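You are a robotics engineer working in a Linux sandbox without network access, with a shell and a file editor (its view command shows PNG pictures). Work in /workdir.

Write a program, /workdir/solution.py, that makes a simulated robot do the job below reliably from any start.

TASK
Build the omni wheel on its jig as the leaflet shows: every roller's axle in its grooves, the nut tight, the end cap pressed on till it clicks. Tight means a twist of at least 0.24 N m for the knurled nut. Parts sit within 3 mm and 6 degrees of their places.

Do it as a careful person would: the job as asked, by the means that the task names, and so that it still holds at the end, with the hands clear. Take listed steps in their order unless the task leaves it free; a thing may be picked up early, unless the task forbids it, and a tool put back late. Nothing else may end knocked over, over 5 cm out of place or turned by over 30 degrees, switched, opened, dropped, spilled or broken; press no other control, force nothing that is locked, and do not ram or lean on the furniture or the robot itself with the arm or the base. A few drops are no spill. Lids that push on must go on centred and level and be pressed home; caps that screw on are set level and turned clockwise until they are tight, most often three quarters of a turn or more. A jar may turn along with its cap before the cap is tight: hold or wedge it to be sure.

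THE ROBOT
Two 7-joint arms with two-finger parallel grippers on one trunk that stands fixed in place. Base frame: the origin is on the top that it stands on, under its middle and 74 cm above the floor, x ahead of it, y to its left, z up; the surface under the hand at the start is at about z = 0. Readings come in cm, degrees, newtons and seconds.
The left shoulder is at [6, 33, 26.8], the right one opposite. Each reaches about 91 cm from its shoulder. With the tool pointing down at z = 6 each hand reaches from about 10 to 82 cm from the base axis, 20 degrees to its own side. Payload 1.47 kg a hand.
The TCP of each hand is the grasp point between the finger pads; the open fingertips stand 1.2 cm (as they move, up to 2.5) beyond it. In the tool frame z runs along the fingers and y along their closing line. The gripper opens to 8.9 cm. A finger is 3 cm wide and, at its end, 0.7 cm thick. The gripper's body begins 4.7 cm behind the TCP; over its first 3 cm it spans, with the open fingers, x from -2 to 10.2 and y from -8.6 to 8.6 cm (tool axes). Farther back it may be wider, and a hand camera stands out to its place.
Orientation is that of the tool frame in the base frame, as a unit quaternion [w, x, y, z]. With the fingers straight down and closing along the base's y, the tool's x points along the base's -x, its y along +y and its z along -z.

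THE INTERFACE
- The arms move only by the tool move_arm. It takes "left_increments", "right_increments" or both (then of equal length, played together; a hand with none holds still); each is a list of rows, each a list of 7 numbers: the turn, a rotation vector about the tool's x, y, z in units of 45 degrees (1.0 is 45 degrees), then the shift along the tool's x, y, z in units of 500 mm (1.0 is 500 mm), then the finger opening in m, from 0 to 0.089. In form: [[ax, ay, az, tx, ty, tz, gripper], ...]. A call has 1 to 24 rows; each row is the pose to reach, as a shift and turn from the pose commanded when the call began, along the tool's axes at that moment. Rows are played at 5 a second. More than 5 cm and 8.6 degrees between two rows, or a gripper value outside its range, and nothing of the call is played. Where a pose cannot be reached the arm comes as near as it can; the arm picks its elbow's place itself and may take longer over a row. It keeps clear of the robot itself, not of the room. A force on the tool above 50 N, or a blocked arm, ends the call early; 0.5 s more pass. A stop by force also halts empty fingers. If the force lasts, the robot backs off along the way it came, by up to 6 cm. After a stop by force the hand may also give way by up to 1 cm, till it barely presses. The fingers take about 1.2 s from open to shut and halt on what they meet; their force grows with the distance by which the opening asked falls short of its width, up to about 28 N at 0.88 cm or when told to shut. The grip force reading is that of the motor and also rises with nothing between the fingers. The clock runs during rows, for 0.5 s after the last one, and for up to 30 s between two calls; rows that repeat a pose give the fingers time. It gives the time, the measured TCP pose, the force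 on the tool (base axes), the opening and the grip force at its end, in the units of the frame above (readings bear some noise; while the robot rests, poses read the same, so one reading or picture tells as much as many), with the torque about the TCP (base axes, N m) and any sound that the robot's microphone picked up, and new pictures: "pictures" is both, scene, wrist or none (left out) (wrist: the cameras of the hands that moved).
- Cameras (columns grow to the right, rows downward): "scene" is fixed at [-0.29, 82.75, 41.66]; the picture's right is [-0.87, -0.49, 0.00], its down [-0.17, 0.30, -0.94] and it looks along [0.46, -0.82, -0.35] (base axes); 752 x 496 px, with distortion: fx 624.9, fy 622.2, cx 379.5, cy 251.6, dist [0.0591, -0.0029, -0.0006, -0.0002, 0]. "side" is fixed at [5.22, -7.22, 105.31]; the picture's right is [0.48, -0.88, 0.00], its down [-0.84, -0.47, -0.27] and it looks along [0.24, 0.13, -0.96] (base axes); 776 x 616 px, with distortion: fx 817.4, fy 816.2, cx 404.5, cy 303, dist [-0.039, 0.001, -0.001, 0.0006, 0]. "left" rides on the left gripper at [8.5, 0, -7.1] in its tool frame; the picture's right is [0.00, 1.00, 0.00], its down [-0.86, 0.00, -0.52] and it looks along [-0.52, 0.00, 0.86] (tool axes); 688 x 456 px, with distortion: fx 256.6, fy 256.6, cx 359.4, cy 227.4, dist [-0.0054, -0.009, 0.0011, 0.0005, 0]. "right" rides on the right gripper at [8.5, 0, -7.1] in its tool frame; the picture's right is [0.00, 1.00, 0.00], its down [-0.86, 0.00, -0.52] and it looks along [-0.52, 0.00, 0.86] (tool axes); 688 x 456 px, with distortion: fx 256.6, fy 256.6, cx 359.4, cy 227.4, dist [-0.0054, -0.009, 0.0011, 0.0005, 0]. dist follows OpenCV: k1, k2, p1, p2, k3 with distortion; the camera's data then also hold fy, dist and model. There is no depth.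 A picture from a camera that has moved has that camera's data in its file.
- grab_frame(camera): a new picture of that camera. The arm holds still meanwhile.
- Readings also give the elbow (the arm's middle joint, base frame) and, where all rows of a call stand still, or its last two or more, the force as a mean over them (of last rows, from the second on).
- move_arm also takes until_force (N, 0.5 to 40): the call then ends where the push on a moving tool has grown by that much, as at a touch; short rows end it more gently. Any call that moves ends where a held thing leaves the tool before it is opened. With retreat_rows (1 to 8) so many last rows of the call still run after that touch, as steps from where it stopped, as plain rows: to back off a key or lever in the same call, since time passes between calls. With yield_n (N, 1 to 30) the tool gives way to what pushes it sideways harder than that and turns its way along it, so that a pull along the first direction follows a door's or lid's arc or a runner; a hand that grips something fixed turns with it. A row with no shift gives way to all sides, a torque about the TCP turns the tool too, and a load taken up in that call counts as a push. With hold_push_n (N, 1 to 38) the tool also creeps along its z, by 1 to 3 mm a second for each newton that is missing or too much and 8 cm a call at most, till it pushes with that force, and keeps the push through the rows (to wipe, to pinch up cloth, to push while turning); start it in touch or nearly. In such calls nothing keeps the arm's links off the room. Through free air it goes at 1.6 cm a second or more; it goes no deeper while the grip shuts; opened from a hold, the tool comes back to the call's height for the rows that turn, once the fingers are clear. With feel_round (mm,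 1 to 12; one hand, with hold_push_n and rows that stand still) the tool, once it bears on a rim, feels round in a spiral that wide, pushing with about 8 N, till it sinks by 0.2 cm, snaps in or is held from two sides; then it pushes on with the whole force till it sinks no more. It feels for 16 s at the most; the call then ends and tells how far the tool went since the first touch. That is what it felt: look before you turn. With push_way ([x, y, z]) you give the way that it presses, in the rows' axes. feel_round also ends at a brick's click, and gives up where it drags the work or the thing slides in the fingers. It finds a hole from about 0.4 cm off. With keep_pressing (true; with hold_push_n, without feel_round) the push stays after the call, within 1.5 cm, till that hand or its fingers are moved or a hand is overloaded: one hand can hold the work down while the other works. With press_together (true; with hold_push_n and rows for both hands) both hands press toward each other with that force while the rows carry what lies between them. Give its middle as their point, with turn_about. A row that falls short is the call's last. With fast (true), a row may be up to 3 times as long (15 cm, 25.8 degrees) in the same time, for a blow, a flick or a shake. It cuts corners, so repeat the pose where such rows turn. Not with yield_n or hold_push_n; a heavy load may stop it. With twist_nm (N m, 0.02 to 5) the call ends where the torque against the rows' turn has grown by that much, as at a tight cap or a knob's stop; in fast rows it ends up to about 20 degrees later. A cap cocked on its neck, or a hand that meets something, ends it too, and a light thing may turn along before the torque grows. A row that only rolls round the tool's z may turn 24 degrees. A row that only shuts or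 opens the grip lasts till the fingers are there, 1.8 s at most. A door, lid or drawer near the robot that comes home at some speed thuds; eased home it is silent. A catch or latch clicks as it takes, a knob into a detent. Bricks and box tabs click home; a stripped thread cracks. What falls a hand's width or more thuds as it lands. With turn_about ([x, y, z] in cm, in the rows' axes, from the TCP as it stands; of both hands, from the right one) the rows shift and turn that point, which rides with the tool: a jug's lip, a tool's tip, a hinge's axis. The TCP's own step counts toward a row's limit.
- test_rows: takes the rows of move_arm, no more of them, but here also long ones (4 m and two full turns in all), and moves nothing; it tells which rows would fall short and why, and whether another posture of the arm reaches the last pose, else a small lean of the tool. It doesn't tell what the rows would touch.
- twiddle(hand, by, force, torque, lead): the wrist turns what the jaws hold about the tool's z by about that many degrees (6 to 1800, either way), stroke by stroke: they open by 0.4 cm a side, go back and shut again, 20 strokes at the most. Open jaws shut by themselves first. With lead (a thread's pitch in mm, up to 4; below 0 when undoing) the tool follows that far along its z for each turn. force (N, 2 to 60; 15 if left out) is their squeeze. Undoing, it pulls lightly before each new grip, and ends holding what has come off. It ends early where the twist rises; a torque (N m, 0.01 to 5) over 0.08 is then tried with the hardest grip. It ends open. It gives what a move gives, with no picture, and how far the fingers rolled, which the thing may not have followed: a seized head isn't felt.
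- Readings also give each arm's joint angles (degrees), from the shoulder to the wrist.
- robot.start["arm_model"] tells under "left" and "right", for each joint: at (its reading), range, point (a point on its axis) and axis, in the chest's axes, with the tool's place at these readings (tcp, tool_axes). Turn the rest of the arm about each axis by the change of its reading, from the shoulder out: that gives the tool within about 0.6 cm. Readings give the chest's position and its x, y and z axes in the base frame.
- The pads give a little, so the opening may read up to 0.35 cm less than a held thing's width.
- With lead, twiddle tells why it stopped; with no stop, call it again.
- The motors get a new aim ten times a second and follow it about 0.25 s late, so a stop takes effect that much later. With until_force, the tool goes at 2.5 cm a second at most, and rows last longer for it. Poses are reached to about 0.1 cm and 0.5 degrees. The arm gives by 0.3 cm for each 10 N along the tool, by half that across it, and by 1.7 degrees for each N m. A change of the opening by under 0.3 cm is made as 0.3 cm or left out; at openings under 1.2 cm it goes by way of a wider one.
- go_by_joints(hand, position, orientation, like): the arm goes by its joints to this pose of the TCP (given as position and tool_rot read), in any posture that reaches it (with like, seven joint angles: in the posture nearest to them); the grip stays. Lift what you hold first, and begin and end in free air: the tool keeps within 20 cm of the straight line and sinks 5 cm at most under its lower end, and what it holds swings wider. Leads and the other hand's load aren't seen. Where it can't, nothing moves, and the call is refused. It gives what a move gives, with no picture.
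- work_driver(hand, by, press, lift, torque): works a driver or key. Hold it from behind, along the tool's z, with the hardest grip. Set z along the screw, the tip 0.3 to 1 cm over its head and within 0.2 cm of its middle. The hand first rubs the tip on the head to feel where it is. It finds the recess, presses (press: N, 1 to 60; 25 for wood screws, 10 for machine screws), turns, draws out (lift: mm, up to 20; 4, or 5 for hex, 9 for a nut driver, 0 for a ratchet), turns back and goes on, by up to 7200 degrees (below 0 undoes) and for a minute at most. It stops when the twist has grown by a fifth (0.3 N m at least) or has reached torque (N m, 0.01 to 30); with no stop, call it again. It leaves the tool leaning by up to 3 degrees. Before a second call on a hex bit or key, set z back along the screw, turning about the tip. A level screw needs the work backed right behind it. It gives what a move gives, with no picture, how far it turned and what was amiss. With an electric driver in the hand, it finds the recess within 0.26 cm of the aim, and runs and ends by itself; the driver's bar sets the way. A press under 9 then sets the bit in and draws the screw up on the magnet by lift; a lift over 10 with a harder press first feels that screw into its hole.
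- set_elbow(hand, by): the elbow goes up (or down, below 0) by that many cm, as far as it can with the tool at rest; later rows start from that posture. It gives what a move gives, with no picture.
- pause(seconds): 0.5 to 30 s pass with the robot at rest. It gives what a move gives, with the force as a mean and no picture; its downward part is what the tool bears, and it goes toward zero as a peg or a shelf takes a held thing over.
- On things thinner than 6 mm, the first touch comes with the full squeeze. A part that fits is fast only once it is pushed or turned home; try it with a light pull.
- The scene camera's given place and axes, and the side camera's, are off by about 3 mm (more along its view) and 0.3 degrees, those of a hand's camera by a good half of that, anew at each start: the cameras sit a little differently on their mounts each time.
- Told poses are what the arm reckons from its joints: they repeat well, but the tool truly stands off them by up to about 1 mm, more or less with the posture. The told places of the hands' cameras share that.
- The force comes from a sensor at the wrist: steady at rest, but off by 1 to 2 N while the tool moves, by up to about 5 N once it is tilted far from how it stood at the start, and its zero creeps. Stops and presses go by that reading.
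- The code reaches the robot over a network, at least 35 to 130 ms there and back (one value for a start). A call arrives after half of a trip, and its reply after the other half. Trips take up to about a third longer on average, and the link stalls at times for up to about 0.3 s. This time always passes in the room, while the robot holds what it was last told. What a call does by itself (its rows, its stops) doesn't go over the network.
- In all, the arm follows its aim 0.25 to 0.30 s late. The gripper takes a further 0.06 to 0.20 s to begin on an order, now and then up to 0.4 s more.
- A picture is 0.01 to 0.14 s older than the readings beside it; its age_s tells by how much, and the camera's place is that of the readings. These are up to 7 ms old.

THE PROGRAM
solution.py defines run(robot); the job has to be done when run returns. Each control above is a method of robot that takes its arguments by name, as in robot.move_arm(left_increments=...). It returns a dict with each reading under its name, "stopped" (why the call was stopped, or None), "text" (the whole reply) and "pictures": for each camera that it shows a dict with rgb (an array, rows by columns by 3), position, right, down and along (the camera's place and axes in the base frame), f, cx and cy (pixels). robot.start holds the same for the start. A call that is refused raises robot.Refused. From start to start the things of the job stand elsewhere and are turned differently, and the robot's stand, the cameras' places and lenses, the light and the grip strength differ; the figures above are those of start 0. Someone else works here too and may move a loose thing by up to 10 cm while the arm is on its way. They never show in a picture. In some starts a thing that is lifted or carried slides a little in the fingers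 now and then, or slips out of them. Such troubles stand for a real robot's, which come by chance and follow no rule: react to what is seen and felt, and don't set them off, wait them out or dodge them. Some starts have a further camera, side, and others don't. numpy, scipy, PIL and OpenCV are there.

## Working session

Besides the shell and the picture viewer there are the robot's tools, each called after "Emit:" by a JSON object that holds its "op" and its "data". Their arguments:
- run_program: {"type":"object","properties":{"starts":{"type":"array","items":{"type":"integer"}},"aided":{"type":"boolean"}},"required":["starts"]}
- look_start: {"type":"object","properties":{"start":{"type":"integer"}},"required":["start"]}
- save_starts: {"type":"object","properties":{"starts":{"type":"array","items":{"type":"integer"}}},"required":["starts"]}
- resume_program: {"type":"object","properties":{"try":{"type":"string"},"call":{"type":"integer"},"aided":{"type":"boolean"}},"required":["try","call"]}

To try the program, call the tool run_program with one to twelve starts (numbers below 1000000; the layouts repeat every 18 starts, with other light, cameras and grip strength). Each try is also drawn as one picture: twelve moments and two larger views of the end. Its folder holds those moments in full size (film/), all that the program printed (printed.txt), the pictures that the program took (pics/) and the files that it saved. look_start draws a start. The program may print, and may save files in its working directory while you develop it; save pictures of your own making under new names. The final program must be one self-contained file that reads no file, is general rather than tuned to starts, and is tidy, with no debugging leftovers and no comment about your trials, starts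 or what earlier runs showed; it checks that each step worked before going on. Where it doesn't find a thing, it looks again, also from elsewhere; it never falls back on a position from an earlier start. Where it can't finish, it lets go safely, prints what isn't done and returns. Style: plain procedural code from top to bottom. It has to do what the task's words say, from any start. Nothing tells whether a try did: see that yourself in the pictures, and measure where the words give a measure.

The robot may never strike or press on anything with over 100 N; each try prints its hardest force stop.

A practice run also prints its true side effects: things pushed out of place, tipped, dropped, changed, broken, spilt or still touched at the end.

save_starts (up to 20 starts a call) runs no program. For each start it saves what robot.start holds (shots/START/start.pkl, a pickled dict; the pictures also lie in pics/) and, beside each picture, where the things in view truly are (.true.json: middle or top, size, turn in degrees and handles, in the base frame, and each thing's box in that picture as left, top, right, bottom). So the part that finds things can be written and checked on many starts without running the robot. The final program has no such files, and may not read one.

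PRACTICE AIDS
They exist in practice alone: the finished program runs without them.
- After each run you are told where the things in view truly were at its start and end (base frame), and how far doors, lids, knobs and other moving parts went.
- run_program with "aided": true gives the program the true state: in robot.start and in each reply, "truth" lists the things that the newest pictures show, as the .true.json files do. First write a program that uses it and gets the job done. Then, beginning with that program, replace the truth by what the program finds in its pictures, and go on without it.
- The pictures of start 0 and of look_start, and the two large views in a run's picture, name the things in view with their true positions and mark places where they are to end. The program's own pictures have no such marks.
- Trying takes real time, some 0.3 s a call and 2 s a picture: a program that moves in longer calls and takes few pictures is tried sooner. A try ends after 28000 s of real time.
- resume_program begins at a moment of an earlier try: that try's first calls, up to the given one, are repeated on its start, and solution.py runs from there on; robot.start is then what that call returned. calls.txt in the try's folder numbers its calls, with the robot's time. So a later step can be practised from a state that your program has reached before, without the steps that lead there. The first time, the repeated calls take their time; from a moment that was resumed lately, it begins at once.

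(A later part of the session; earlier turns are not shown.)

```bash
cd /workdir && cat src/g_pick.py
```

```text
# ---------------------------------------------------------------- picking up

# Width between the fingers, height of the grip on the part, how far the fingertips go beyond it, and turns.
GRIPS = {
    "hub": (2.17, 4.3, 1.5, range(0, 360, 90)),
    "inner spider": (4.84, 1.27, 0.75, range(0, 360, 90)),
    "middle spider": (4.84, 2.54, 1.0, range(45, 360, 90)),
    "outer spider": (4.84, 0.5, 0.3, range(45, 360, 90)),
    "roller": (2.75, 0, 0.65, (0, 180)),
    "washer": (3.8, 0.2, 0.5, range(0, 360, 15)),
    "nut": (3.46, 0.7, 0.45, range(15, 360, 30)),
    "cap": (2.2, 0.7, 0.35, range(0, 360, 15)),
}
AXLE = 6.0    # a roller that is hemmed in can be taken by the ends of its axle
HOVER = 5.5
REGRIP = 40   # cost of having to put a part down and take it anew


def obstacles(place, things):
    """Points on the room and on things around a place, thinned out with their distance."""
    grid = place * [1, 1, 0] + np.mgrid[-15:15:0.6, -15:15:0.6, 0.3:20:0.6].reshape(3, -1).T
    points = np.vstack([grid[abs(room_distance(grid) + 0.1) < 0.4]] + [skin(thing) for thing in things])
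    points = points[norm(points[:, :2] - place[:2], axis=1) < np.minimum(16, 6.5 + 1.6 * points[:, 2])]
    cell = np.where(norm(points - place, axis=1) < 5.5, 0.2, 0.5)[:, None]
    return points[np.unique((points // cell + 512) @ [1 << 20, 1 << 10, 1], return_index=True)[1]]


def gripper_gap(T, opening, points):
    """The least gap between the points and the gripper on its way along its own axis to T."""
    low, high = gripper_boxes(opening)
    x, y, z = put(inv(T), points).T.astype(np.float32)
    near = (x > -6) & (x < 11.5) & (abs(y) < 9.5) & (z < np.where((abs(x) < 3) & (abs(y) < opening / 2 + 3), 4, -1))
    x, y, z = x[near, None], y[near, None], z[near, None]
    outside = np.array([np.maximum(x - high[:, 0], low[:, 0] - x), np.maximum(y - high[:, 1], low[:, 1] - y), z - high[:, 2]])
    return (norm(np.maximum(outside, 0), axis=0) + np.minimum(outside.max(0), 0)).min(initial=2)


def grip_choices(kind):
    """Grips on a kind of part: cost, whether it only serves to shift the part, width, turn, leans and place on the pads."""
    closed, _, beyond, yaws = GRIPS[kind]
    leaning = [(pitch, shift) for pitch in (-15, 15, -30, 30, -45, 45) for shift in (0, math.copysign(0.9, pitch))]
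    choices = [(closed, yaw, pitch, 0, shift, beyond) for yaw in yaws for pitch, shift in [(0, 0)] + leaning]
    if kind in LYING:
        choices += [(closed, yaw, side * pitch, 0, side * shift, min(beyond, 0.7)) for yaw in yaws for side in (1, -1)
                    for pitch, shift in ((55, 0), (62, 0), (70, 0), (132, -0.9))]
    if "spider" in kind:  # leaning fingers reach the floors of the notches with one corner
        choices = [(closed, yaw, 0, 0, 0, beyond) for yaw in yaws] + [
            (3.98, yaw, 28 * side, 0, 1.2 * side, 0.27) for yaw in yaws for side in (1, -1)]
    if kind == "roller":
        leaning += [(0, 0), (0, -0.8), (0, 0.8)]
        choices = [(closed, yaw, pitch, roll, shift, depth) for yaw in yaws for pitch, shift in leaning
                   for roll in (0, -12, 12, -24, 24, -36, 36) for depth in (beyond, 0.3)]
        choices += [(closed, yaw, pitch, roll, shift, depth) for yaw in yaws for pitch in (0, -15, 15)
                    for roll in (0, -12, 12) for shift in (0, -1.25, 1.25) for depth in (0.3, 0, -0.3)]
        choices += [(AXLE, yaw, pitch, 0, shift, 0.6) for yaw in (90, -90) for pitch, shift in leaning]
    for across, yaw, pitch, roll, shift, depth in set(choices):
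        poor = across != closed or pitch != 0 or abs(shift) > 1 or depth < 0.2
        cost = 0.3 * abs(pitch) + 0.4 * abs(roll) + 15 * abs(shift) + 60 * max(0, beyond - depth) * (kind == "roller")
        yield cost + REGRIP * poor + 15 * (across == AXLE), poor, across, yaw, pitch, roll, shift, depth


def grasps(thing, choice, points):
    """The tool pose for a choice of grip, with each opening at which the fingers get there clear of the points."""
    kind, (cost, poor, closed, yaw, pitch, roll, shift, depth) = thing["kind"], choice
    height = 2.7 if kind == "hub" and toppled(thing) else GRIPS[kind][1]
    T = thing["pose"] @ pose([0, 0, height], yaw, pitch, roll) @ DOWN @ pose([shift, 0, depth - fingertip(closed)])
    tips = put(T, np.c_[oblong(1.5, closed / 2 + 0.9), np.full(4, fingertip(closed))])
    short = max(0, 0.12 - tips[:, 2].min()) / -T[2, 2]
    if T[2, 2] > -0.65 or depth - short < {"washer": 0.05, "roller": min(0.25, depth)}.get(kind, 0.15):
        return
    T, cost = backed(T, short), cost + 60 * short + 60 * abs(T[2, 1]) * toppled(thing)
    for play in (1.6, 0.8):
        gap = gripper_gap(T, closed + play, points)
        gap = min(gap, gripper_gap(T, closed, points) + 0.1) if gap > 0.03 else gap
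        if gap > 0.03:
            yield {"cost": cost + 6 * (play < 1) + 150 * max(0, 0.6 - gap) ** 2,
                   "tool": T, "closed": closed, "opening": closed + play, "poor": poor}
        if gap > 0.5 or gap < -0.45:
            break


def backed(T, distance):
    return T @ pose([0, 0, -distance])


def plan_grasp(thing, things, handicap):
    """The best grip on a thing that lies among others and the hand for it, given a further cost for each hand."""
    best, place = {"cost": 400, "hand": None, "thing": thing}, thing["pose"][:3, 3]
    if thing["kind"] == "roller":
        thing["pose"] = pose(place, yaw_of(thing["pose"]), -math.degrees(math.asin(thing["pose"][2, 0])))
    handicap = {hand: handicap.get(hand, 0) + norm(place[:2] - ARM[hand]["point"][0, :2]) / 8 for hand in HANDS}
    points = obstacles(place, [t for t in things if t is not thing])
    for choice in sorted(grip_choices(thing["kind"])):
        if choice[0] + min(handicap.values()) > best["cost"]:
            break
        for way, hand in itertools.product(grasps(thing, choice, points), HANDS):
            T, cost = way["tool"], way["cost"] + handicap[hand]
            for step in [step_between(T, tried) for side, tried in TRIED if side == hand]:
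                cost += 20 * (norm(step) < 3) + 8 * (norm(step[:3]) < 2)
            if cost < best["cost"]:
                cost += postures(hand, [above(backed(T, HOVER)), backed(T, HOVER), T])[1].min(initial=1000)
            if cost < best["cost"]:
                best.update(way, cost=cost, hand=hand)
    log("plan", thing["kind"], describe(thing), "cost %.0f" % best["cost"], best["hand"], best["hand"] and (step_between(thing["pose"], best["tool"] @ DOWN, thing["pose"][:3, :3])[:3].round(1), Rotation.from_matrix((inv(thing["pose"]) @ best["tool"] @ DOWN)[:3, :3]).as_euler("ZYX", degrees=True).round(), round(best["opening"], 2), "POOR" * best["poor"]))  # dbg
    return best


def clear_to_go(hand, T):
    """Whether the arm can go straight on to T with the gripper clear of everything."""
    q, ok = reach(hand, joints(hand)[None], T, 10)
    points = obstacles(T[:3, 3], THINGS)
    return ok[0] and posture_cost(hand, q)[0] < 100 and clear_of_other(hand, q, joints(other(hand))) and all(
        gripper_gap(nudged(T, share * step_between(T, tool(hand))), NOW[hand]["opening"], points) > 1 for share in (0, 0.3, 0.6))


def side_look(hand):
    """A second look from a little to one side."""
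    for x, y in ((-5, 5), (-5, -5), (-7, 0), (0, 6), (0, -6)):
        aside = aimed(hand) @ pose([x, y, -1.5])
        if clear_to_go(hand, aside) and not move(hand, aside):
            return [look(hand)]
    return []


def forget(thing):
    THINGS[:] = [t for t in THINGS if t is not thing]


def find_again(thing):
    log("LOST", thing["kind"], describe(thing))  # dbg
    forget(thing)
    return search(thing["kind"], thing["pose"][1, 3])


def holds(hand):
    return bool(NOW[hand]["thing"]) and abs(width(hand) - NOW[hand]["closed"] + 0.1) < 0.4


def let_go(hand):
    """Opens the fingers a little and draws the hand back."""
    grip(hand, min(8.9, max(width(hand), NOW[hand]["closed"]) + 0.6))
    NOW[hand]["thing"] = None
    move(hand, backed(aimed(hand), 2), step=0.5)
    move(hand, raised(aimed(hand), 4))


def check_load(hand):
    """Whether the hand still has its part; if not, looks for the part, first below the hand."""
    thing = NOW[hand]["thing"]
    if holds(hand):
        return True
    thing["pose"], NOW[hand]["thing"], NOW["dropped by"] = tool(hand), None, hand
    find_again(thing)
    return False


def pick(plan):
    """Looks at a thing closely and grips it. Tells whether the hand has it."""
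    thing, hand, T, closed = plan["thing"], plan["hand"], plan["tool"], plan["closed"]
    before, grasp = thing["pose"], inv(thing["pose"]) @ T
    if not travel(hand, backed(T, HOVER), T) or move(hand, backed(T, HOVER), plan["opening"]):
        TRIED.append((hand, T))
        return False
    views = side_look(hand) if thing["kind"] in ("roller", "hub") or toppled(thing) else []
    if views:
        move(hand, backed(T, HOVER))
    views.append(look(hand))
    was = describe(thing)  # dbg
    merit = refine(thing, views)
    log("pick", was, "->", describe(thing), "merit %.2f" % merit, versus(thing))  # dbg
    draw("pick", [thing], views)  # dbg
    if merit < SURE:
        find_again(thing)
        return False
    T, change = thing["pose"] @ grasp, step_between(before, thing["pose"])
    gap = gripper_gap(T, plan["opening"], obstacles(T[:3, 3], [t for t in THINGS if t is not thing]))
    if norm(change[:3]) > 0.6 or norm(change[3:5]) > 8 or abs(change[5]) > 16 or gap < -0.05:
        log("NOTE plan anew", change, round(gap, 2))  # dbg
        return False
    TRIED.append((hand, T))
    if move(hand, backed(T, 2.5)) or (move(hand, T, step=0.3, until_force=5) and norm((tool(hand) - T)[:3, 3]) > 0.3):
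        log("NOTE not reached", step_between(T, tool(hand)), forces(hand))  # dbg
        move(hand, backed(aimed(hand), 3), step=1)
        return False
    grip(hand, max(1.25, closed - 1.1))
    log("gripped", forces(hand), NOW["reply"][hand + "_gripper_force"], step_between(T, tool(hand)))  # dbg
    reached = nudged(T, step_between(T, tool(hand), T[:3, :3]) * [1, 0, 1, 0, 1, 0], T[:3, :3])
    NOW[hand].update(thing=thing, held=inv(reached) @ thing["pose"], closed=closed, origin=thing["pose"])
    if not holds(hand):
        log("NOTE bad grip")  # dbg
        let_go(hand)
    return holds(hand)


def lift_out(hand):
    """Lifts the part that has just been gripped. Tells whether the hand still has it."""
    thing = NOW[hand]["thing"]
    move(hand, backed(aimed(hand), 3), step=1)
    if room_distance(skin(thing) * [1, 1, 0] + [0, 0, 9.7]).min() < 1 and thing["pose"][0, 3] < 20:
        move(hand, nudged(aimed(hand), [4, 0, 1]), step=1)  # out from under the plate on the mast
    lift(hand)
    return check_load(hand)


def check_grip(hand, view):
    """Measures how the part sits in the fingers, where it may have slid, and tells how well the view agrees."""
    thing, axes = NOW[hand]["thing"], view["tool"][:3, :3]
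    turns = [0.5, 0.7 if thing["kind"] == "roller" else 2, 1.5]
    sinks = np.arange(0.3, 3.3 if thing["kind"] == "hub" else 1.3, 0.4)
    guesses = [([0, 0, 0], [0.07, 0.05, 0.03, *turns], 0)] + [([0, 0, z], [0.04, 0.05, 0.3, *turns], 0.05) for z in sinks]
    guesses += [([x, 0, z, 0, pitch, 0], [0.2, 0.05, 0.2, 0.5, 6, 1.5], 0.09)
                for pitch in (0, -10, 10, -22, 22) for x in (0, -0.6, 0.6) for z in [-0.4, 0, *sinks[1:]]]
    best = {"merit": -1}
    for count, (start, slack, doubt) in enumerate(guesses):
        if count > len(sinks) and best["merit"] > 0.5:
            break
        trial = {**thing, "pose": nudged(view["tool"] @ NOW[hand]["held"], start, axes)}
        fit([[trial]], [view], slack, built(), axes, 0.15)
        trial["merit"] = agreement(trial, [view], built()) - doubt
        trial["count"] = count  # dbg
        best = max(best, trial, key=lambda t: t["merit"])
    thing["pose"], held = best["pose"], inv(view["tool"]) @ best["pose"]
    log("  grip", step_between(NOW[hand]["held"], held), "merit %.2f" % best["merit"], best["count"], versus(thing))  # dbg
    if best["merit"] > SURE:
        NOW[hand]["held"] = held
    return best["merit"]


def best_turn(hand, thing, held, target, leans, height):
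    """Of a held part's poses that look alike at the target, the one that suits the arm and leaves the gripper
    most room when the part is a given height above it: cost, room and turn."""
    if thing["kind"] == "roller":
        roll = math.degrees(math.atan2(-held[2, 1], -held[2, 2]))
        turns = [(abs(lean - leans[0]) / 2, pose(roll=lean) @ pose(yaw=flip) @ pose(roll=roll))
                 for lean in leans for flip in (0, 180)]
    else:
        turns = [(0, pose(yaw=yaw)) for yaw in range(0, 360, 45 if thing["kind"] in ("washer", "nut", "cap") else 90)]
    options, points = [], obstacles(target[:3, 3], [t for t in THINGS if t is not thing])
    across = AXLE if thing["kind"] == "roller" and abs(held[1, 0]) > 0.7 else GRIPS[thing["kind"]][0]
    for cost, turn in turns:
        T = target @ turn @ inv(held)
        gap = gripper_gap(raised(T, height), across + 0.6, points)
        costs = postures(hand, [above(T), raised(T, 6), T])[1]
        options.append((cost + costs.min(initial=1000) + 100 * max(0, 0.5 - gap) ** 2, gap, turn))
    return min(options, key=lambda option: option[0])


def finished_wheel():
    return {"kind": "wheel", "pose": known("jig")[0]["pose"]}


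def free_spots(hand, near):
    """Places on the table with room all round for the held part, best near a point and in reach of both hands."""
    thing = NOW[hand]["thing"]
    spots = np.mgrid[14:54:1.0, -44:44:1.0, 8:9].reshape(3, -1).T
    points = np.vstack([skin(t)[::7, :2] for t in [*THINGS, finished_wheel()] if t is not thing])
    room = np.minimum(cKDTree(points).query(spots[:, :2])[0], room_distance(spots) - 4)
    room -= 6.2 if "spider" in thing["kind"] else 3.2
    cost = 15 * np.maximum(0, 2 - room) ** 2 + 1000 * (room < 0.3) + norm(spots[:, :2] - near, axis=1) / 4
    cost += 3 * np.maximum(0, 14.5 - norm(spots[:, :2] - finished_wheel()["pose"][:2, 3], axis=1)) ** 2
    for side in HANDS:
        far = norm(spots[:, :2] - ARM[side]["point"][0, :2], axis=1)
        cost += ((far < 28) | (far > 62)) * (1000 if side == hand else REGRIP)
    found = []
    for spot in spots[np.argsort(cost)[:(cost < 1000).sum()]] * [1, 1, 0]:
        if len(found) < 14 and all(norm(spot - earlier) > 4 for earlier in found):
            found.append(spot)
    return [spot + [0, 0, 1.39 * (thing["kind"] == "roller")] for spot in found]


def stance(hand):
    """The held part's pose in the tool frame. For one that was gripped lying, a pose that leans less from the tool
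    and stands on the lowest point of part and fingers: let go like that, the part rocks onto its foot."""
    held, kind = NOW[hand]["held"], NOW[hand]["thing"]["kind"]
    lean = math.degrees(math.atan2(held[0, 2], -held[2, 2]))
    if kind not in LYING or abs(lean) < 48:
        return held
    frame = nudged(held, [0, 0, 0, 0, lean - math.copysign(42, lean), 0])
    tips = [[x, 0, fingertip(width(hand)) + 0.1] for x in (-1.6, 1.6)]
    return frame @ pose([0, 0, put(inv(frame), np.vstack([put(held, shape(kind)["skin"]), tips]))[:, 2].min()])


def put_down(hand, target, held):
    T = target @ inv(held)
    if not move(hand, raised(T, 0.6), step=0.4, until_force=5):
        move(hand, raised(T, -0.5), step=0.08, until_force=3)
    log("  set down", step_between(target, tool(hand) @ held), forces(hand))  # dbg
    actual = T @ NOW[hand]["held"]
    NOW[hand]["thing"].update({"pose": actual if actual[2, 2] < 0.5 else target, "tries": 0, "hard": False, "in the way": False})
    let_go(hand)


def low_way(hand, target):
    """Tool poses that take the gripped part straight to the target, just over what lies between, or None."""
    thing, start = NOW[hand]["thing"], aimed(hand)
    step = step_between(start, target @ inv(NOW[hand]["held"]))
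    way = [nudged(start, share * step) for share in np.linspace(0, 1, 2 + int(norm(step[:3])))]
    points = np.vstack([obstacles(T[:3, 3], [t for t in THINGS if t is not thing]) for T in way[::-4] + way[:1]])
    swept = np.vstack([put(T @ inv(start), skin(thing)[:300]) for T in way])
    under = (cKDTree(swept[:, :2]).query(points[:, :2])[0] < 0.8) & (points[:, 2] < 8)
    least = points[under, 2].max(initial=0) - swept[:, 2].min() + 0.6
    for height in np.arange(max(least, 0.6), 4.5):
        lifted, q = [raised(T, height) for T in way], joints(hand)[None]
        for T in [*lifted, raised(way[-1], height / 2), way[-1]]:
            q, ok = reach(hand, q, T, 5)
            if not (ok[0] and posture_cost(hand, q)[0] < 1000 and clear_of_other(hand, q, joints(other(hand)))):
                return None
            if gripper_gap(T, width(hand) + 0.3, points) < 0.4:
                break
        else:
            return lifted
    return None


def shift_aside(hand):
    """Carries a part that has a poor grip low over the table to a free spot. Tells whether the hand is rid of it."""
    thing = NOW[hand]["thing"]
    for spot in free_spots(hand, thing["pose"][:2, 3]):
        target = pose(spot, yaw_of(thing["pose"]))
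        way = low_way(hand, target)
        log("  low way", spot, way and round(way[0][2, 3] - aimed(hand)[2, 3], 1))  # dbg
        if way:
            stopped = move(hand, way[0], step=0.5) or move(hand, way[-1], step=0.5, until_force=6)
            if check_load(hand) and not stopped:
                put_down(hand, target, NOW[hand]["held"])
            break
    return not holds(hand)


def set_down(hand):
    """Puts the held part down on a free spot of the table, or else back where it came from."""
    thing, state = NOW[hand]["thing"], NOW[hand]
    for place in [pose(spot, yaw) for spot in free_spots(hand, [30, 0]) for yaw in (0, 45)] + [None]:
        held = state["held"] if place is None else stance(hand)
        cost, _, turn = (0, 0, None) if place is None else best_turn(hand, thing, held, place, [0], 0)
        target = state["origin"] if place is None else place @ turn
        log("  spot", target[:3, 3], "cost %.0f" % cost)  # dbg
        if not holds(hand) or (cost < 60 and travel(hand, target @ inv(held))):
            break
    else:
        target = nudged(state["origin"], [*(tool(hand) - state["origin"])[:2, 3], 0])
    if holds(hand):
        move(hand, raised(target @ inv(held), 4.5), until_force=8)
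    if check_load(hand):
        view = look(hand)
        check_grip(hand, view)
        draw("aside", [thing], [view])  # dbg
        put_down(hand, target, state["held"] if place is None else stance(hand))
```

```bash
cd /workdir && cat src/d_camera.py src/e_fit.py src/f_survey.py
```

```text
# ---------------------------------------------------------------- pictures

def told_camera(picture):
    T = pose(picture["position"])
    T[:3, :3] = Rotation.from_matrix(np.array([picture["right"], picture["down"], picture["along"]]).T).as_matrix()
    return T


def load_cameras(start):
    for hand in HANDS:
        MOUNT[hand] = inv(tool(hand)) @ told_camera(start["pictures"][hand])
        NOW[hand]["told mount"] = MOUNT[hand]


def gradients(image):
    return [cv2.Sobel(image, -1, dx, 1 - dx, ksize=3, scale=1 / 8) for dx in (1, 0)]


def edge_field(image, floor):
    """Direction of the edges as a vector at twice their angle: of length 1 at clear edges, 0 on even ground."""
    gx, gy = gradients(image)
    xx, yy, xy = [(a * b).sum(2) for a, b in ((gx, gx), (gy, gy), (gx, gy))]
    return np.dstack([xx - yy, 2 * xy]) / (xx + yy + (floor * (image.mean(2) + 0.15)) ** 2)[..., None]


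def between(values, low, high, soft):
    return np.clip(np.minimum(values - low, high - values) / soft + 0.5, 0, 1)


def colour_maps(hand, image):
    """How well each pixel fits each colour, judged against the table as this hand's camera first saw it."""
    level = np.log(image + 0.03)
    red, blue, light = level[..., 0] - level[..., 1], level[..., 2] - level[..., 1], level.mean(2)
    if "table" not in NOW[hand]:
        counts, bins = np.histogram(red[:len(red) // 2], 100, (-0.5, 0.5))
        table = abs(red - bins[counts.argmax()] - 0.005) < 0.03
        NOW[hand]["table"] = [np.median(channel[table]) for channel in (red, blue, light)]
    red, blue = red - NOW[hand]["table"][0], blue - NOW[hand]["table"][1]
    table = between(red, -0.1, 0.065, 0.04) * between(blue, -0.12, 0.12, 0.05)
    light = light - (np.median(light[table > 0.9]) if table.mean() > 0.05 else NOW[hand]["table"][2])
    neutral = between(red, 0.065, 0.24, 0.04) * between(blue, -0.06, 0.3, 0.05)
    return {"table": table, "grey": neutral * between(light, -0.55, 9, 0.2), "dark": neutral * between(light, -9, -0.42, 0.2),
            "steel": neutral * between(light, -0.95, 9, 0.2),
            "wood": between(red, 0.21, 0.5, 0.05) * between(blue, -0.5, -0.04, 0.05), "blue": between(blue, 0.38, 9, 0.2),
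            "orange": between(red, 0.48, 1.1, 0.1) * between(blue, -9, -0.22, 0.1),
            "red": between(red, 0.55, 9, 0.2) * between(blue, -0.22, 0.3, 0.1)}


def make_view(hand, picture):
    T = tool(hand)
    T[:3, :3] = told_camera(picture)[:3, :3] @ NOW[hand]["told mount"][:3, :3].T
    image = cv2.GaussianBlur(picture["rgb"].astype(np.float32) / 255, (0, 0), 0.7)
    return {"hand": hand, "tool": T, "opening": width(hand), "lens": picture, "image": image,
            "gradients": gradients(image), "colours": colour_maps(hand, image)}


def look(hand):
    return make_view(hand, NOW["robot"].grab_frame(camera=hand)["pictures"][hand])


def camera(view):
    return view["tool"] @ MOUNT[view["hand"]]


def project(view, points):
    lens = view["lens"]
    x, y, z = np.moveaxis(put(inv(camera(view)), points), -1, 0)
    x, y = [np.clip(c / np.maximum(z, 1e-3), -1.7, 1.7) for c in (x, y)]
    k1, k2, p1, p2, k3 = lens["dist"]
    r2 = np.minimum(x * x + y * y, 3.2)
    scale = 1 + r2 * (k1 + r2 * (k2 + r2 * k3))
    return np.stack([lens["f"] * (x * scale + 2 * p1 * x * y + p2 * (r2 + 2 * x * x)) + lens["cx"],
                     lens["fy"] * (y * scale + 2 * p2 * x * y + p1 * (r2 + 2 * y * y)) + lens["cy"]], -1)


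def sample(image, pixels):
    pixels = pixels.astype(np.float32)
    return cv2.remap(image, pixels if pixels.ndim == 3 else pixels[None], None, cv2.INTER_LINEAR).reshape(
        *pixels.shape[:-1], *image.shape[2:])


def in_sight(view, points):
    """Whether points lie in the picture and not behind the gripper."""
    pixels = project(view, points)
    seen = np.all((pixels > 4) & (pixels < np.array(view["image"].shape[1::-1]) - 5), -1)
    low, high = gripper_boxes(view["opening"])
    enter, leave = crossing(put(inv(view["tool"]), points[seen])[:, None], MOUNT[view["hand"]][:3, 3],
                            low[:-3] - [0.1, 0, 0], high[:-3] + [0.1, 0, 0.1])
    seen[seen] = ~(leave > enter).any(1)
    return seen


# ---------------------------------------------------------------- fitting shapes to pictures

COLOUR = {"jig": "grey", "hub": "steel", "inner spider": "blue", "middle spider": "grey", "outer spider": "orange",
          "roller": "dark", "washer": "steel", "nut": "dark", "cap": "red", "tray": "wood", "rest": "wood"}


def visible(thing, view, points, others):
    eye, seen = camera(view)[:3, 3], in_sight(view, points)
    for blocker in {id(t): t for t in [thing, *others]}.values():
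        if rod_distance(blocker["pose"][:3, 3], thing["pose"][:3, 3], eye) < 14:
            seen[seen] = ~hides(blocker["kind"], blocker["pose"], points[seen], eye)
    return seen


def visible_edges(thing, view, others):
    """Pairs of close points along the edges that the view shows of a thing, in the thing's own frame."""
    points, along = outline(thing["kind"], thing["pose"], camera(view)[:3, 3])
    seen = visible(thing, view, points, others)
    return put(inv(thing["pose"]), np.stack([points, points + 0.2 * along])[:, seen])


def edges_in_picture(view, T, pairs):
    """Pixels, normals and weights of edge points."""
    pixels, ahead = project(view, put(T, pairs))
    length = norm(ahead - pixels, axis=1) + 1e-6
    return pixels, (ahead - pixels)[:, ::-1] * [-1, 1] / length[:, None], np.minimum(length / 3, 1)


def nearest_edges(view, colour, pixels, normals, span):
    """How far along its normal each pixel is from a like edge of the picture, and whether there is one."""
    offsets = np.linspace(-span, span, int(5 * span) + 3)
    spots = pixels[:, None] + offsets[:, None] * normals[:, None]
    gx, gy = [sample(g, spots) for g in view["gradients"]]
    nx, ny = normals.T[:, :, None, None]
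    across, along = norm(gx * nx + gy * ny, axis=2), norm(gy * nx - gx * ny, axis=2)
    contrast = across / (sample(view["image"], spots).mean(2) + 0.15)
    side = np.maximum(*[sample(view["colours"][colour], spots + s * normals[:, None]) for s in (-2, 2)])
    merit = np.sqrt(contrast) * (side + 0.3) * np.exp(-offsets ** 2 / (0.7 * span ** 2))
    merit *= (contrast > 0.025) & (along < 0.5 * across)
    merit = merit[:, 1:-1] * (across[:, 1:-1] > across[:, :-2]) * (across[:, 1:-1] >= across[:, 2:])
    rows, k = np.arange(len(pixels)), merit.argmax(1) + 1
    wide = max(1, round(0.8 / (offsets[1] - offsets[0])))
    a, b, c = [across[rows, np.clip(k + d, 0, len(offsets) - 1)] for d in (-wide, 0, wide)]
    shift = np.clip(0.5 * (a - c) / np.minimum(a - 2 * b + c, -1e-9), -0.6, 0.6)
    return offsets[k] + shift * wide * (offsets[1] - offsets[0]), merit.max(1) > 0


def pixel_rates(view, points, centre, axes):
    """How the pixels of points move for each of the six steps of nudged() about a centre."""
    rate = np.stack([project(view, points + d) - project(view, points - d) for d in 0.01 * np.eye(3)], -1) / 0.02
    return np.concatenate([rate @ axes, np.radians(np.cross((points - centre)[:, None], rate)) @ axes], -1)


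def fit(groups, views, slack, others=(), axes=np.eye(3), error=0.3, calibrate=False):
    """Fits groups of things, each moving as one, to the views. slack: how far they may be off in the six steps
    of nudged(); error: how far their edges may be off. With calibrate, the camera's mount is fitted as well."""
    hand, starts = views[0]["hand"], [group[0]["pose"] for group in groups]
    members = [(i, thing, inv(starts[i]) @ thing["pose"]) for i, group in enumerate(groups) for thing in group]
    mount, others = NOW[hand]["told mount"] if calibrate else MOUNT[hand], [*others, *itertools.chain(*groups)]
    slack = np.r_[np.tile(slack, len(groups)), np.array([0.3, 0.3, 0.3, 0.4, 0.4, 0.4]) * calibrate] + 1e-5
    steps = np.array([np.zeros(6)] * len(groups) + [step_between(mount, MOUNT[hand], mount[:3, :3])])
    for stage, share in enumerate([2.3, 2.3, 1.6, 1.1, 0.8, 0.5, 0.3, 0.2, 0, 0]):
        if stage in (0, 5):
            sights = [(i, thing, view, visible_edges(thing, view, others)) for i, thing, _ in members for view in views]
        H, g = np.diag(slack ** -2), -steps.ravel() / slack ** 2
        for i, thing, view, pairs in sights:
            if pairs.shape[1] < 8:
                continue
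            eye, T, points = camera(view), thing["pose"], put(thing["pose"], pairs[0])
            span = max(1.6, share * error * view["lens"]["f"] / norm(T[:3, 3] - eye[:3, 3]))
            pixels, normals, weight = edges_in_picture(view, T, pairs)
            miss, found = nearest_edges(view, COLOUR[thing["kind"]], pixels, normals, span)
            J = np.zeros((len(miss), *steps.shape))
            J[:, i] = np.einsum("nk,nkj->nj", normals, pixel_rates(view, points, groups[i][0]["pose"][:3, 3], axes))
            if calibrate:
                J[:, -1] = -np.einsum("nk,nkj->nj", normals, pixel_rates(view, points, eye[:3, 3], eye[:3, :3]))
            J = J.reshape(len(miss), -1)
            weight = weight * found / (1 + (miss / (span / 3)) ** 2) / math.sqrt(1 + weight.sum() / 10) / 0.35 ** 2
            H, g = H + J.T @ (J * weight[:, None]), g + J.T @ (miss * weight)
        steps += np.linalg.solve(H, g).reshape(-1, 6)
        for i, thing, relative in members:
            thing["pose"] = nudged(starts[i], steps[i], axes) @ relative
        MOUNT[hand] = nudged(mount, steps[-1], mount[:3, :3])


def agreement(thing, views, others=()):
    """From 0 to 1: how far the views show the thing's edges and its colour where its pose puts them."""
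    colour, sums = COLOUR[thing["kind"]], np.zeros(4)
    for view in views:
        pairs, points = visible_edges(thing, view, others), skin(thing)[:500]
        ray = camera(view)[:3, 3] - points
        points = points[visible(thing, view, points + 0.3 * ray / norm(ray, axis=1)[:, None], others)]
        if pairs.shape[1] and len(points):
            pixels, normals, weight = edges_in_picture(view, thing["pose"], pairs)
            miss, found = nearest_edges(view, colour, pixels, normals, 2)
            tint = sample(view["colours"][colour], project(view, points)).mean()
            sums += [weight @ (found * between(miss, -1.1, 1.1, 0.6)), weight.sum(), tint * weight.sum(), 1]
    return sums[0] / (sums[1] + 3) * min(1, sums[2] / (sums[1] + 1e-6) / 0.5)


# ---------------------------------------------------------------- finding things on the table

PIXEL = 0.2
BARREL = np.array([(s * z, s * barrel(z)) for s in (1, -1) for z in np.linspace(-2.33, 2.33, 9)])
# Faces seen from above (height, outlines), the turn after which they repeat, and the height of the thing's origin.
FACES = {
    "jig": ([(0.81, [oblong(5.37, 5.37)])], 90, 0),
    "hub": ([(0.58, [circle(2.3)]), (5.89, [circle(1.2)]), (9.06, [circle(0.5)])], 5, 0),
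    "inner spider": ([(1.65, [star(0), oblong(1.14, 1.14)])], 90, 0),
    "middle spider": ([(2.92, [star(45), oblong(1.14, 1.14)])], 90, 0),
    "outer spider": ([(0.9, [star(45), oblong(1.14, 1.14)])], 90, 0),
    "roller": ([(1.7, [BARREL])], 180, 1.7),
    "washer": ([(0.4, [circle(1.9), circle(0.6)])], 5, 0),
    "nut": ([(1.1, [circle(1.72)])], 5, 0),
    "cap": ([(0.9, [circle(1.1)])], 5, 0),
    "tray": ([(1.5, [oblong(9.2, 3.2)])], 180, 0),
}
# Parts that may have toppled: the height of their origin when they lie, and their half profile.
LYING = {"hub": (2.3, [(0, 2.3), (0.6, 2.3), (0.6, 1.1), (5.9, 1.1), (5.9, 0.5), (9, 0.5)]),
         "nut": (1.7, [(0, 1.7), (1.4, 1.7)]), "cap": (1.09, [(0, 1.09), (1.5, 1.09)])}


def plan_view(views, colour, height, low, high):
    """The views laid onto a level plane: a map of one colour, and the edge field."""
    xs, ys = [np.arange(a, b, PIXEL) for a, b in zip(low, high)]
    grid = np.dstack([*np.meshgrid(xs, ys), np.full((len(ys), len(xs)), height)])
    maps, total = np.zeros(grid.shape, np.float32), 1e-3
    for view in views:
        coarse, eye = cv2.resize(grid, None, fx=0.25, fy=0.25), camera(view)[:3, 3]
        weight = cv2.erode(in_sight(view, coarse).astype(np.float32), np.ones((3, 3)))
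        weight *= (20 * (eye[2] - height)) ** 2 / norm(coarse - eye, axis=2) ** 4
        weight, pixels = cv2.resize(weight, grid.shape[1::-1])[..., None], project(view, grid)
        maps += weight * np.dstack([sample(view["colours"][colour], pixels), edge_field(sample(view["image"], pixels), 0.06)])
        total = total + weight
    return maps / total


def template(loops, yaw):
    """Weights that score a plan view for a face: its colour inside and not around it, and its edges."""
    half = int(max(norm(loop, axis=1).max() for loop in loops) / PIXEL) + 5
    loops = [np.round((loop @ pose(yaw=yaw)[:2, :2].T / PIXEL + half + 0.375) * 4).astype(np.int32) for loop in loops]
    mask = cv2.resize(cv2.fillPoly(np.zeros((8 * half + 4,) * 2, np.float32), loops, 1), (2 * half + 1,) * 2,
                      interpolation=cv2.INTER_AREA)
    ring = cv2.dilate(mask, np.ones((7, 7))) - mask
    field = edge_field(np.dstack([cv2.GaussianBlur(mask, (0, 0), 0.8) / 10] * 3), 0.1)
    return np.dstack([mask / mask.sum() - 0.5 * ring / ring.sum(), field / norm(field, axis=2).sum()])


def candidates(kind, views, low, high, count, level=0, lying=False):
    """The likeliest poses of a kind of thing within a rectangle of the table."""
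    faces, period, origin = FACES[kind]
    if lying:
        origin, profile = LYING[kind]
        faces, period = [(0.85 * origin, [np.vstack([profile, np.multiply(profile[::-1], [1, -1])])])], 360
    low, high, yaws = np.subtract(low, 9), np.add(high, 9), np.arange(0, period, 10 if kind == "roller" or lying else 5)
    scores = []
    for height, loops in faces:
        maps = plan_view(views, COLOUR[kind], height + level, low, high)
        scores.append([sum(cv2.filter2D(maps[..., c], -1, weights[..., c]) for c in range(3))
                       for weights in [template(loops, yaw) for yaw in yaws]])
    scores = (np.mean(scores, 0) + np.min(scores, 0))[:, 45:-45, 45:-45] / 2
    best, found = scores.max(0), []
    while len(found) < count and best.max() > 0.25:
        row, column = np.unravel_index(best.argmax(), best.shape)
        place = [*(low + 9 + PIXEL * np.array([column, row])), origin + level]
        found.append({"kind": kind, "pose": pose(place, yaws[scores[:, row, column].argmax()], 90 * lying), "score": best.max()})
        cv2.circle(best, (int(column), int(row)), int((5 if kind == "tray" else 2) / PIXEL), 0, -1)
    return found


def toppled(thing):
    return thing["pose"][2, 2] < 0.7


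def refine(thing, views):
    """Fits a thing that lies loose and tells how well the views agree with it."""
    kind, start, others = thing["kind"], thing["pose"], [t for t in THINGS if t is not thing]
    views = sorted(views, key=lambda view: norm((camera(view) - start)[:3, 3]) + 99 * (not in_sight(view, start[None, :3, 3])[0]))[:3]

    def trial(T, slack, doubt=0):
        copy = {**thing, "pose": T}
        fit([[copy]], views, slack, others, pose(yaw=yaw_of(T))[:3, :3])
        sunk = max(0, -0.25 - skin(copy)[:, 2].min())
        return agreement(copy, views, others) - doubt - sunk, copy["pose"]

    def best_of(trials):
        return max(trials, key=lambda option: option[0])

    turns = {"hub": (0, -15, 15, -30, 30, 45), "nut": (0, 15)}.get(kind, [0])
    if kind == "roller":
        slack = [0.5, 0.5, 0.5, 0, 12, 10]
        best = trial(start, slack)
        if best[0] < 0.65:
            place = [*best[1][:2, 3], max(1.75, best[1][2, 3])]
            best = best_of([best] + [trial(pose(place, yaw_of(best[1]), pitch), slack) for pitch in (0, -20, 20)])
    elif toppled(thing):
        starts = [nudged(start, [0, 0, 0, *np.cross([0, 0, tilt], start[:3, 2])]) @ pose(yaw=turn)
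                  for tilt in ((0, 12, -12) if kind == "hub" else (0,)) for turn in turns]
        best = best_of(trial(T, [0.5, 0.5, 0.5, 8, 8, 8], 0.03 + 0.03 * (k > 0)) for k, T in enumerate(starts))
    else:
        best = best_of(trial(start @ pose(yaw=turn), [0.5, 0.5, 0, 0, 0, 8], 0.01 * (turn != 0)) for turn in turns)
        if len(views) > 1 and kind in GRIPS and (best[0] < 0.6 or start[2, 3] > 1.2):  # it may lie on something
            best = best_of([best, trial(best[1], [0.5, 0.5, 0.6, 7, 7, 8], 0.15 * (start[2, 3] < 1.2))])
    thing["pose"] = best[1]
    return best[0]


# ---------------------------------------------------------------- survey

WANTED = {"jig": 1, "tray": 2, "inner spider": 1, "middle spider": 1, "outer spider": 1, "roller": 8,
          "washer": 1, "nut": 1, "cap": 1, "hub": 1}
TABLE = (-3, -58), (56, 52)
VIEWPOINTS = (31, 0), (22, 0), (20, 180)  # x and turn of the hands for a row of looks at the table
SURE = 0.38   # agreement from which a thing counts as seen
CLEAR = 0.48  # agreement times score from which a find needs no look from elsewhere


def known(kind):
    return [thing for thing in THINGS if thing["kind"] == kind]


def built(kind=None):
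    return [thing for thing in THINGS if thing.get("built") and kind in (None, thing["kind"])]


def loose(kind=None):
    return [thing for thing in THINGS if not thing.get("built") and thing["kind"] in ([kind] if kind else GRIPS)]


def apart(a, b):
    return norm(a["pose"][:2, 3] - b["pose"][:2, 3])


def survey_views(x, yaw, near=None):
    """Looks down on the table from a row of places: all six, or the three nearest to a given y."""
    stations = list(zip(["left"] * 3 + ["right"] * 3, (5, 21, 37, -5, -20, -35)))
    if near is not None:
        stations = [s for s in stations if s in sorted(stations, key=lambda s: abs(s[1] - near))[:3]]
    return [look(hand) for hand, y in stations if travel(hand, pose([x, y, 29], yaw, 26) @ DOWN)]


def measure_room(views):
    """Finds where the table ends at the wall on the right and at the leaflet's foot."""
    table = plan_view(views, "table", 0, (15, -85), (70, 45))[..., 0]
    rows = np.flatnonzero(table[:, :int(25 / PIXEL)].mean(1) > 0.5)
    strip = cv2.blur(table, (1, int(42 / PIXEL)), borderType=cv2.BORDER_REPLICATE)[int(65 / PIXEL):int(105 / PIXEL)]
    column = np.argmax(strip.min(0) < 0.1)
    row = strip[:, min(column + 3, strip.shape[1] - 1)].argmin()
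    ROOM.update(wall=-85 + PIXEL * rows[0], leaflet=pose([15 + PIXEL * column - 0.4, -20 + PIXEL * row, 0]))


def is_new(thing):
    """Whether a thing can be where it seems to be, and isn't one that is known already."""
    points = skin(thing)[:500]
    inside = sum(solid_at(shape(t["kind"]), put(inv(t["pose"] @ shape(t["kind"])["frame"]), points)).mean() for t in built())
    return (inside < 0.25 and room_distance(thing["pose"][:3, 3]) > 0
            and all(norm((thing["pose"] - t["pose"])[:3, 3]) > 1.6 for t in known(thing["kind"])))


def detect(kind, views, low, high, levels, least=CLEAR, fallen=False):
    """Adds the missing things of a kind that the views show in a rectangle, standing or lying at the given levels."""
    before, finds = len(THINGS), []
    for lying in [False] + [True] * (fallen and kind in LYING):
        found = [thing for level in levels for thing in candidates(kind, views, low, high, WANTED[kind] + 2, level, lying)]
        found = sorted(found, key=lambda t: -t["score"])[:WANTED[kind] + 4]
        finds += [(refine(thing, views), thing) for thing in found if is_new(thing)]
    for merit, thing in sorted(finds, key=lambda find: -find[0] * find[1]["score"]):
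        log("detect", kind, describe(thing), "score %.2f merit %.2f" % (thing["score"], merit))  # dbg
        if len(known(kind)) < WANTED[kind] and merit > SURE and merit * thing["score"] > least and is_new(thing):
            THINGS.append(thing)
    return len(THINGS) > before


def add_rest(washer, views):
    """The wooden rest under the washer shows by its two ends."""
    yaws = range(0, 180, 5)
    ends = np.array([put(pose(washer["pose"][:3, 3], yaw), oblong(2.25, 0.55) @ np.eye(2, 3)) for yaw in yaws])
    wood = sum(sample(view["colours"]["wood"], project(view, ends)) * in_sight(view, ends) for view in views).sum(1)
    THINGS.append({"kind": "rest", "pose": pose(washer["pose"][:3, 3] * [1, 1, 0], yaws[wood.argmax()])})


def calibrate(hand, survey):
    """Finds the true mount of a hand's camera from looks at the jig from all round; gives the jig's pose by it."""
    jig, near = known("jig")[0], []
    for yaw in (0, -90, 180, 90) if hand == "left" else (0, 90, 180, -90):
        T = pose(jig["pose"][:3, 3], yaw) @ pose([3, 0, 14]) @ DOWN
        if travel(hand, T) and not move(hand, T):
            near.append(look(hand))
    views, marks = near + [view for view in survey if view["hand"] == hand], [dict(thing) for thing in THINGS]
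    for error in (0.45, 0.25, 0.12):
        fit([[t] for t in marks], views, [0.4, 0.4, 0, 0, 0, 3], error=error, calibrate=True)
        marks[1:] = [t for t in marks[1:] if error > 0.4 or agreement(t, views) > 0.3]
    log("calibrate", hand, len(near), step_between(NOW[hand]["told mount"], MOUNT[hand], MOUNT[hand][:3, :3]).round(3),  # dbg
        [(describe(t), round(agreement(t, near), 2)) for t in marks])  # dbg
    return marks[0]["pose"]


def survey():
    """Finds the room, the jig and the parts, and brings both hands and their cameras into one frame."""
    ROOM.update(wall=-53.0, leaflet=pose([43, 0, 0]))  # narrow bounds for the arms until the room is measured
    views = []
    for x, yaw in VIEWPOINTS:
        views += survey_views(x, yaw)
        measure_room(views)
        found = [(refine(jig, views), jig) for jig in candidates("jig", views, *TABLE, 2)]
        log("jig", [(round(m, 2), describe(t)) for m, t in found])  # dbg
        if found and max(merit for merit, _ in found) > SURE:
            break
    else:
        raise RuntimeError("the jig is not to be found")
    THINGS.append(max(found, key=lambda find: find[0])[1])
    for kind in ("inner spider", "middle spider", "outer spider"):
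        THINGS.extend(candidates(kind, views, *TABLE, 1))
    jigs = [calibrate(hand, views) for hand in HANDS]
    for hand, jig in zip(HANDS, jigs):
        NOW[hand]["offset"] = (np.mean(jigs, 0) - jig)[:3, 3]
        note_aim(hand, nudged(aimed(hand), NOW[hand]["offset"]))
    for view in views:
        view["tool"] = nudged(view["tool"], NOW[view["hand"]]["offset"])
    THINGS[:] = [{"kind": "jig", "pose": nudged(jigs[0], step_between(*jigs) / 2), "built": True}]
    for kind in list(WANTED)[1:]:
        detect(kind, views, *TABLE, [1.0 * (kind == "washer")])
    for washer in known("washer"):
        add_rest(washer, views)
    for kind in GRIPS:
        if len(known(kind)) < WANTED[kind]:
            search(kind)


def search(kind, near=None):
    """Looks for the missing things of a kind on the table and on the wheel: from near a place, then from all sides."""
    middle, top, seen = built()[0]["pose"][:2, 3], max(skin(thing)[:, 2].max() for thing in built()), []
    areas = [(*TABLE, [0, 1.0]), (middle - 8, middle + 8, [*np.arange(0.8, top, 0.9)])]
    for x, yaw, y in [(*VIEWPOINTS[0], near)] * (near is not None) + [(*point, None) for point in VIEWPOINTS]:
        views = survey_views(x, yaw, y)
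        draw("search", [], views)  # dbg
        seen += views
        if views and any(detect(kind, views, *area, fallen=True) for area in areas):
            return True
    return bool(seen) and any(detect(kind, seen, *area, least=0, fallen=True) for area in areas[::-1])
```

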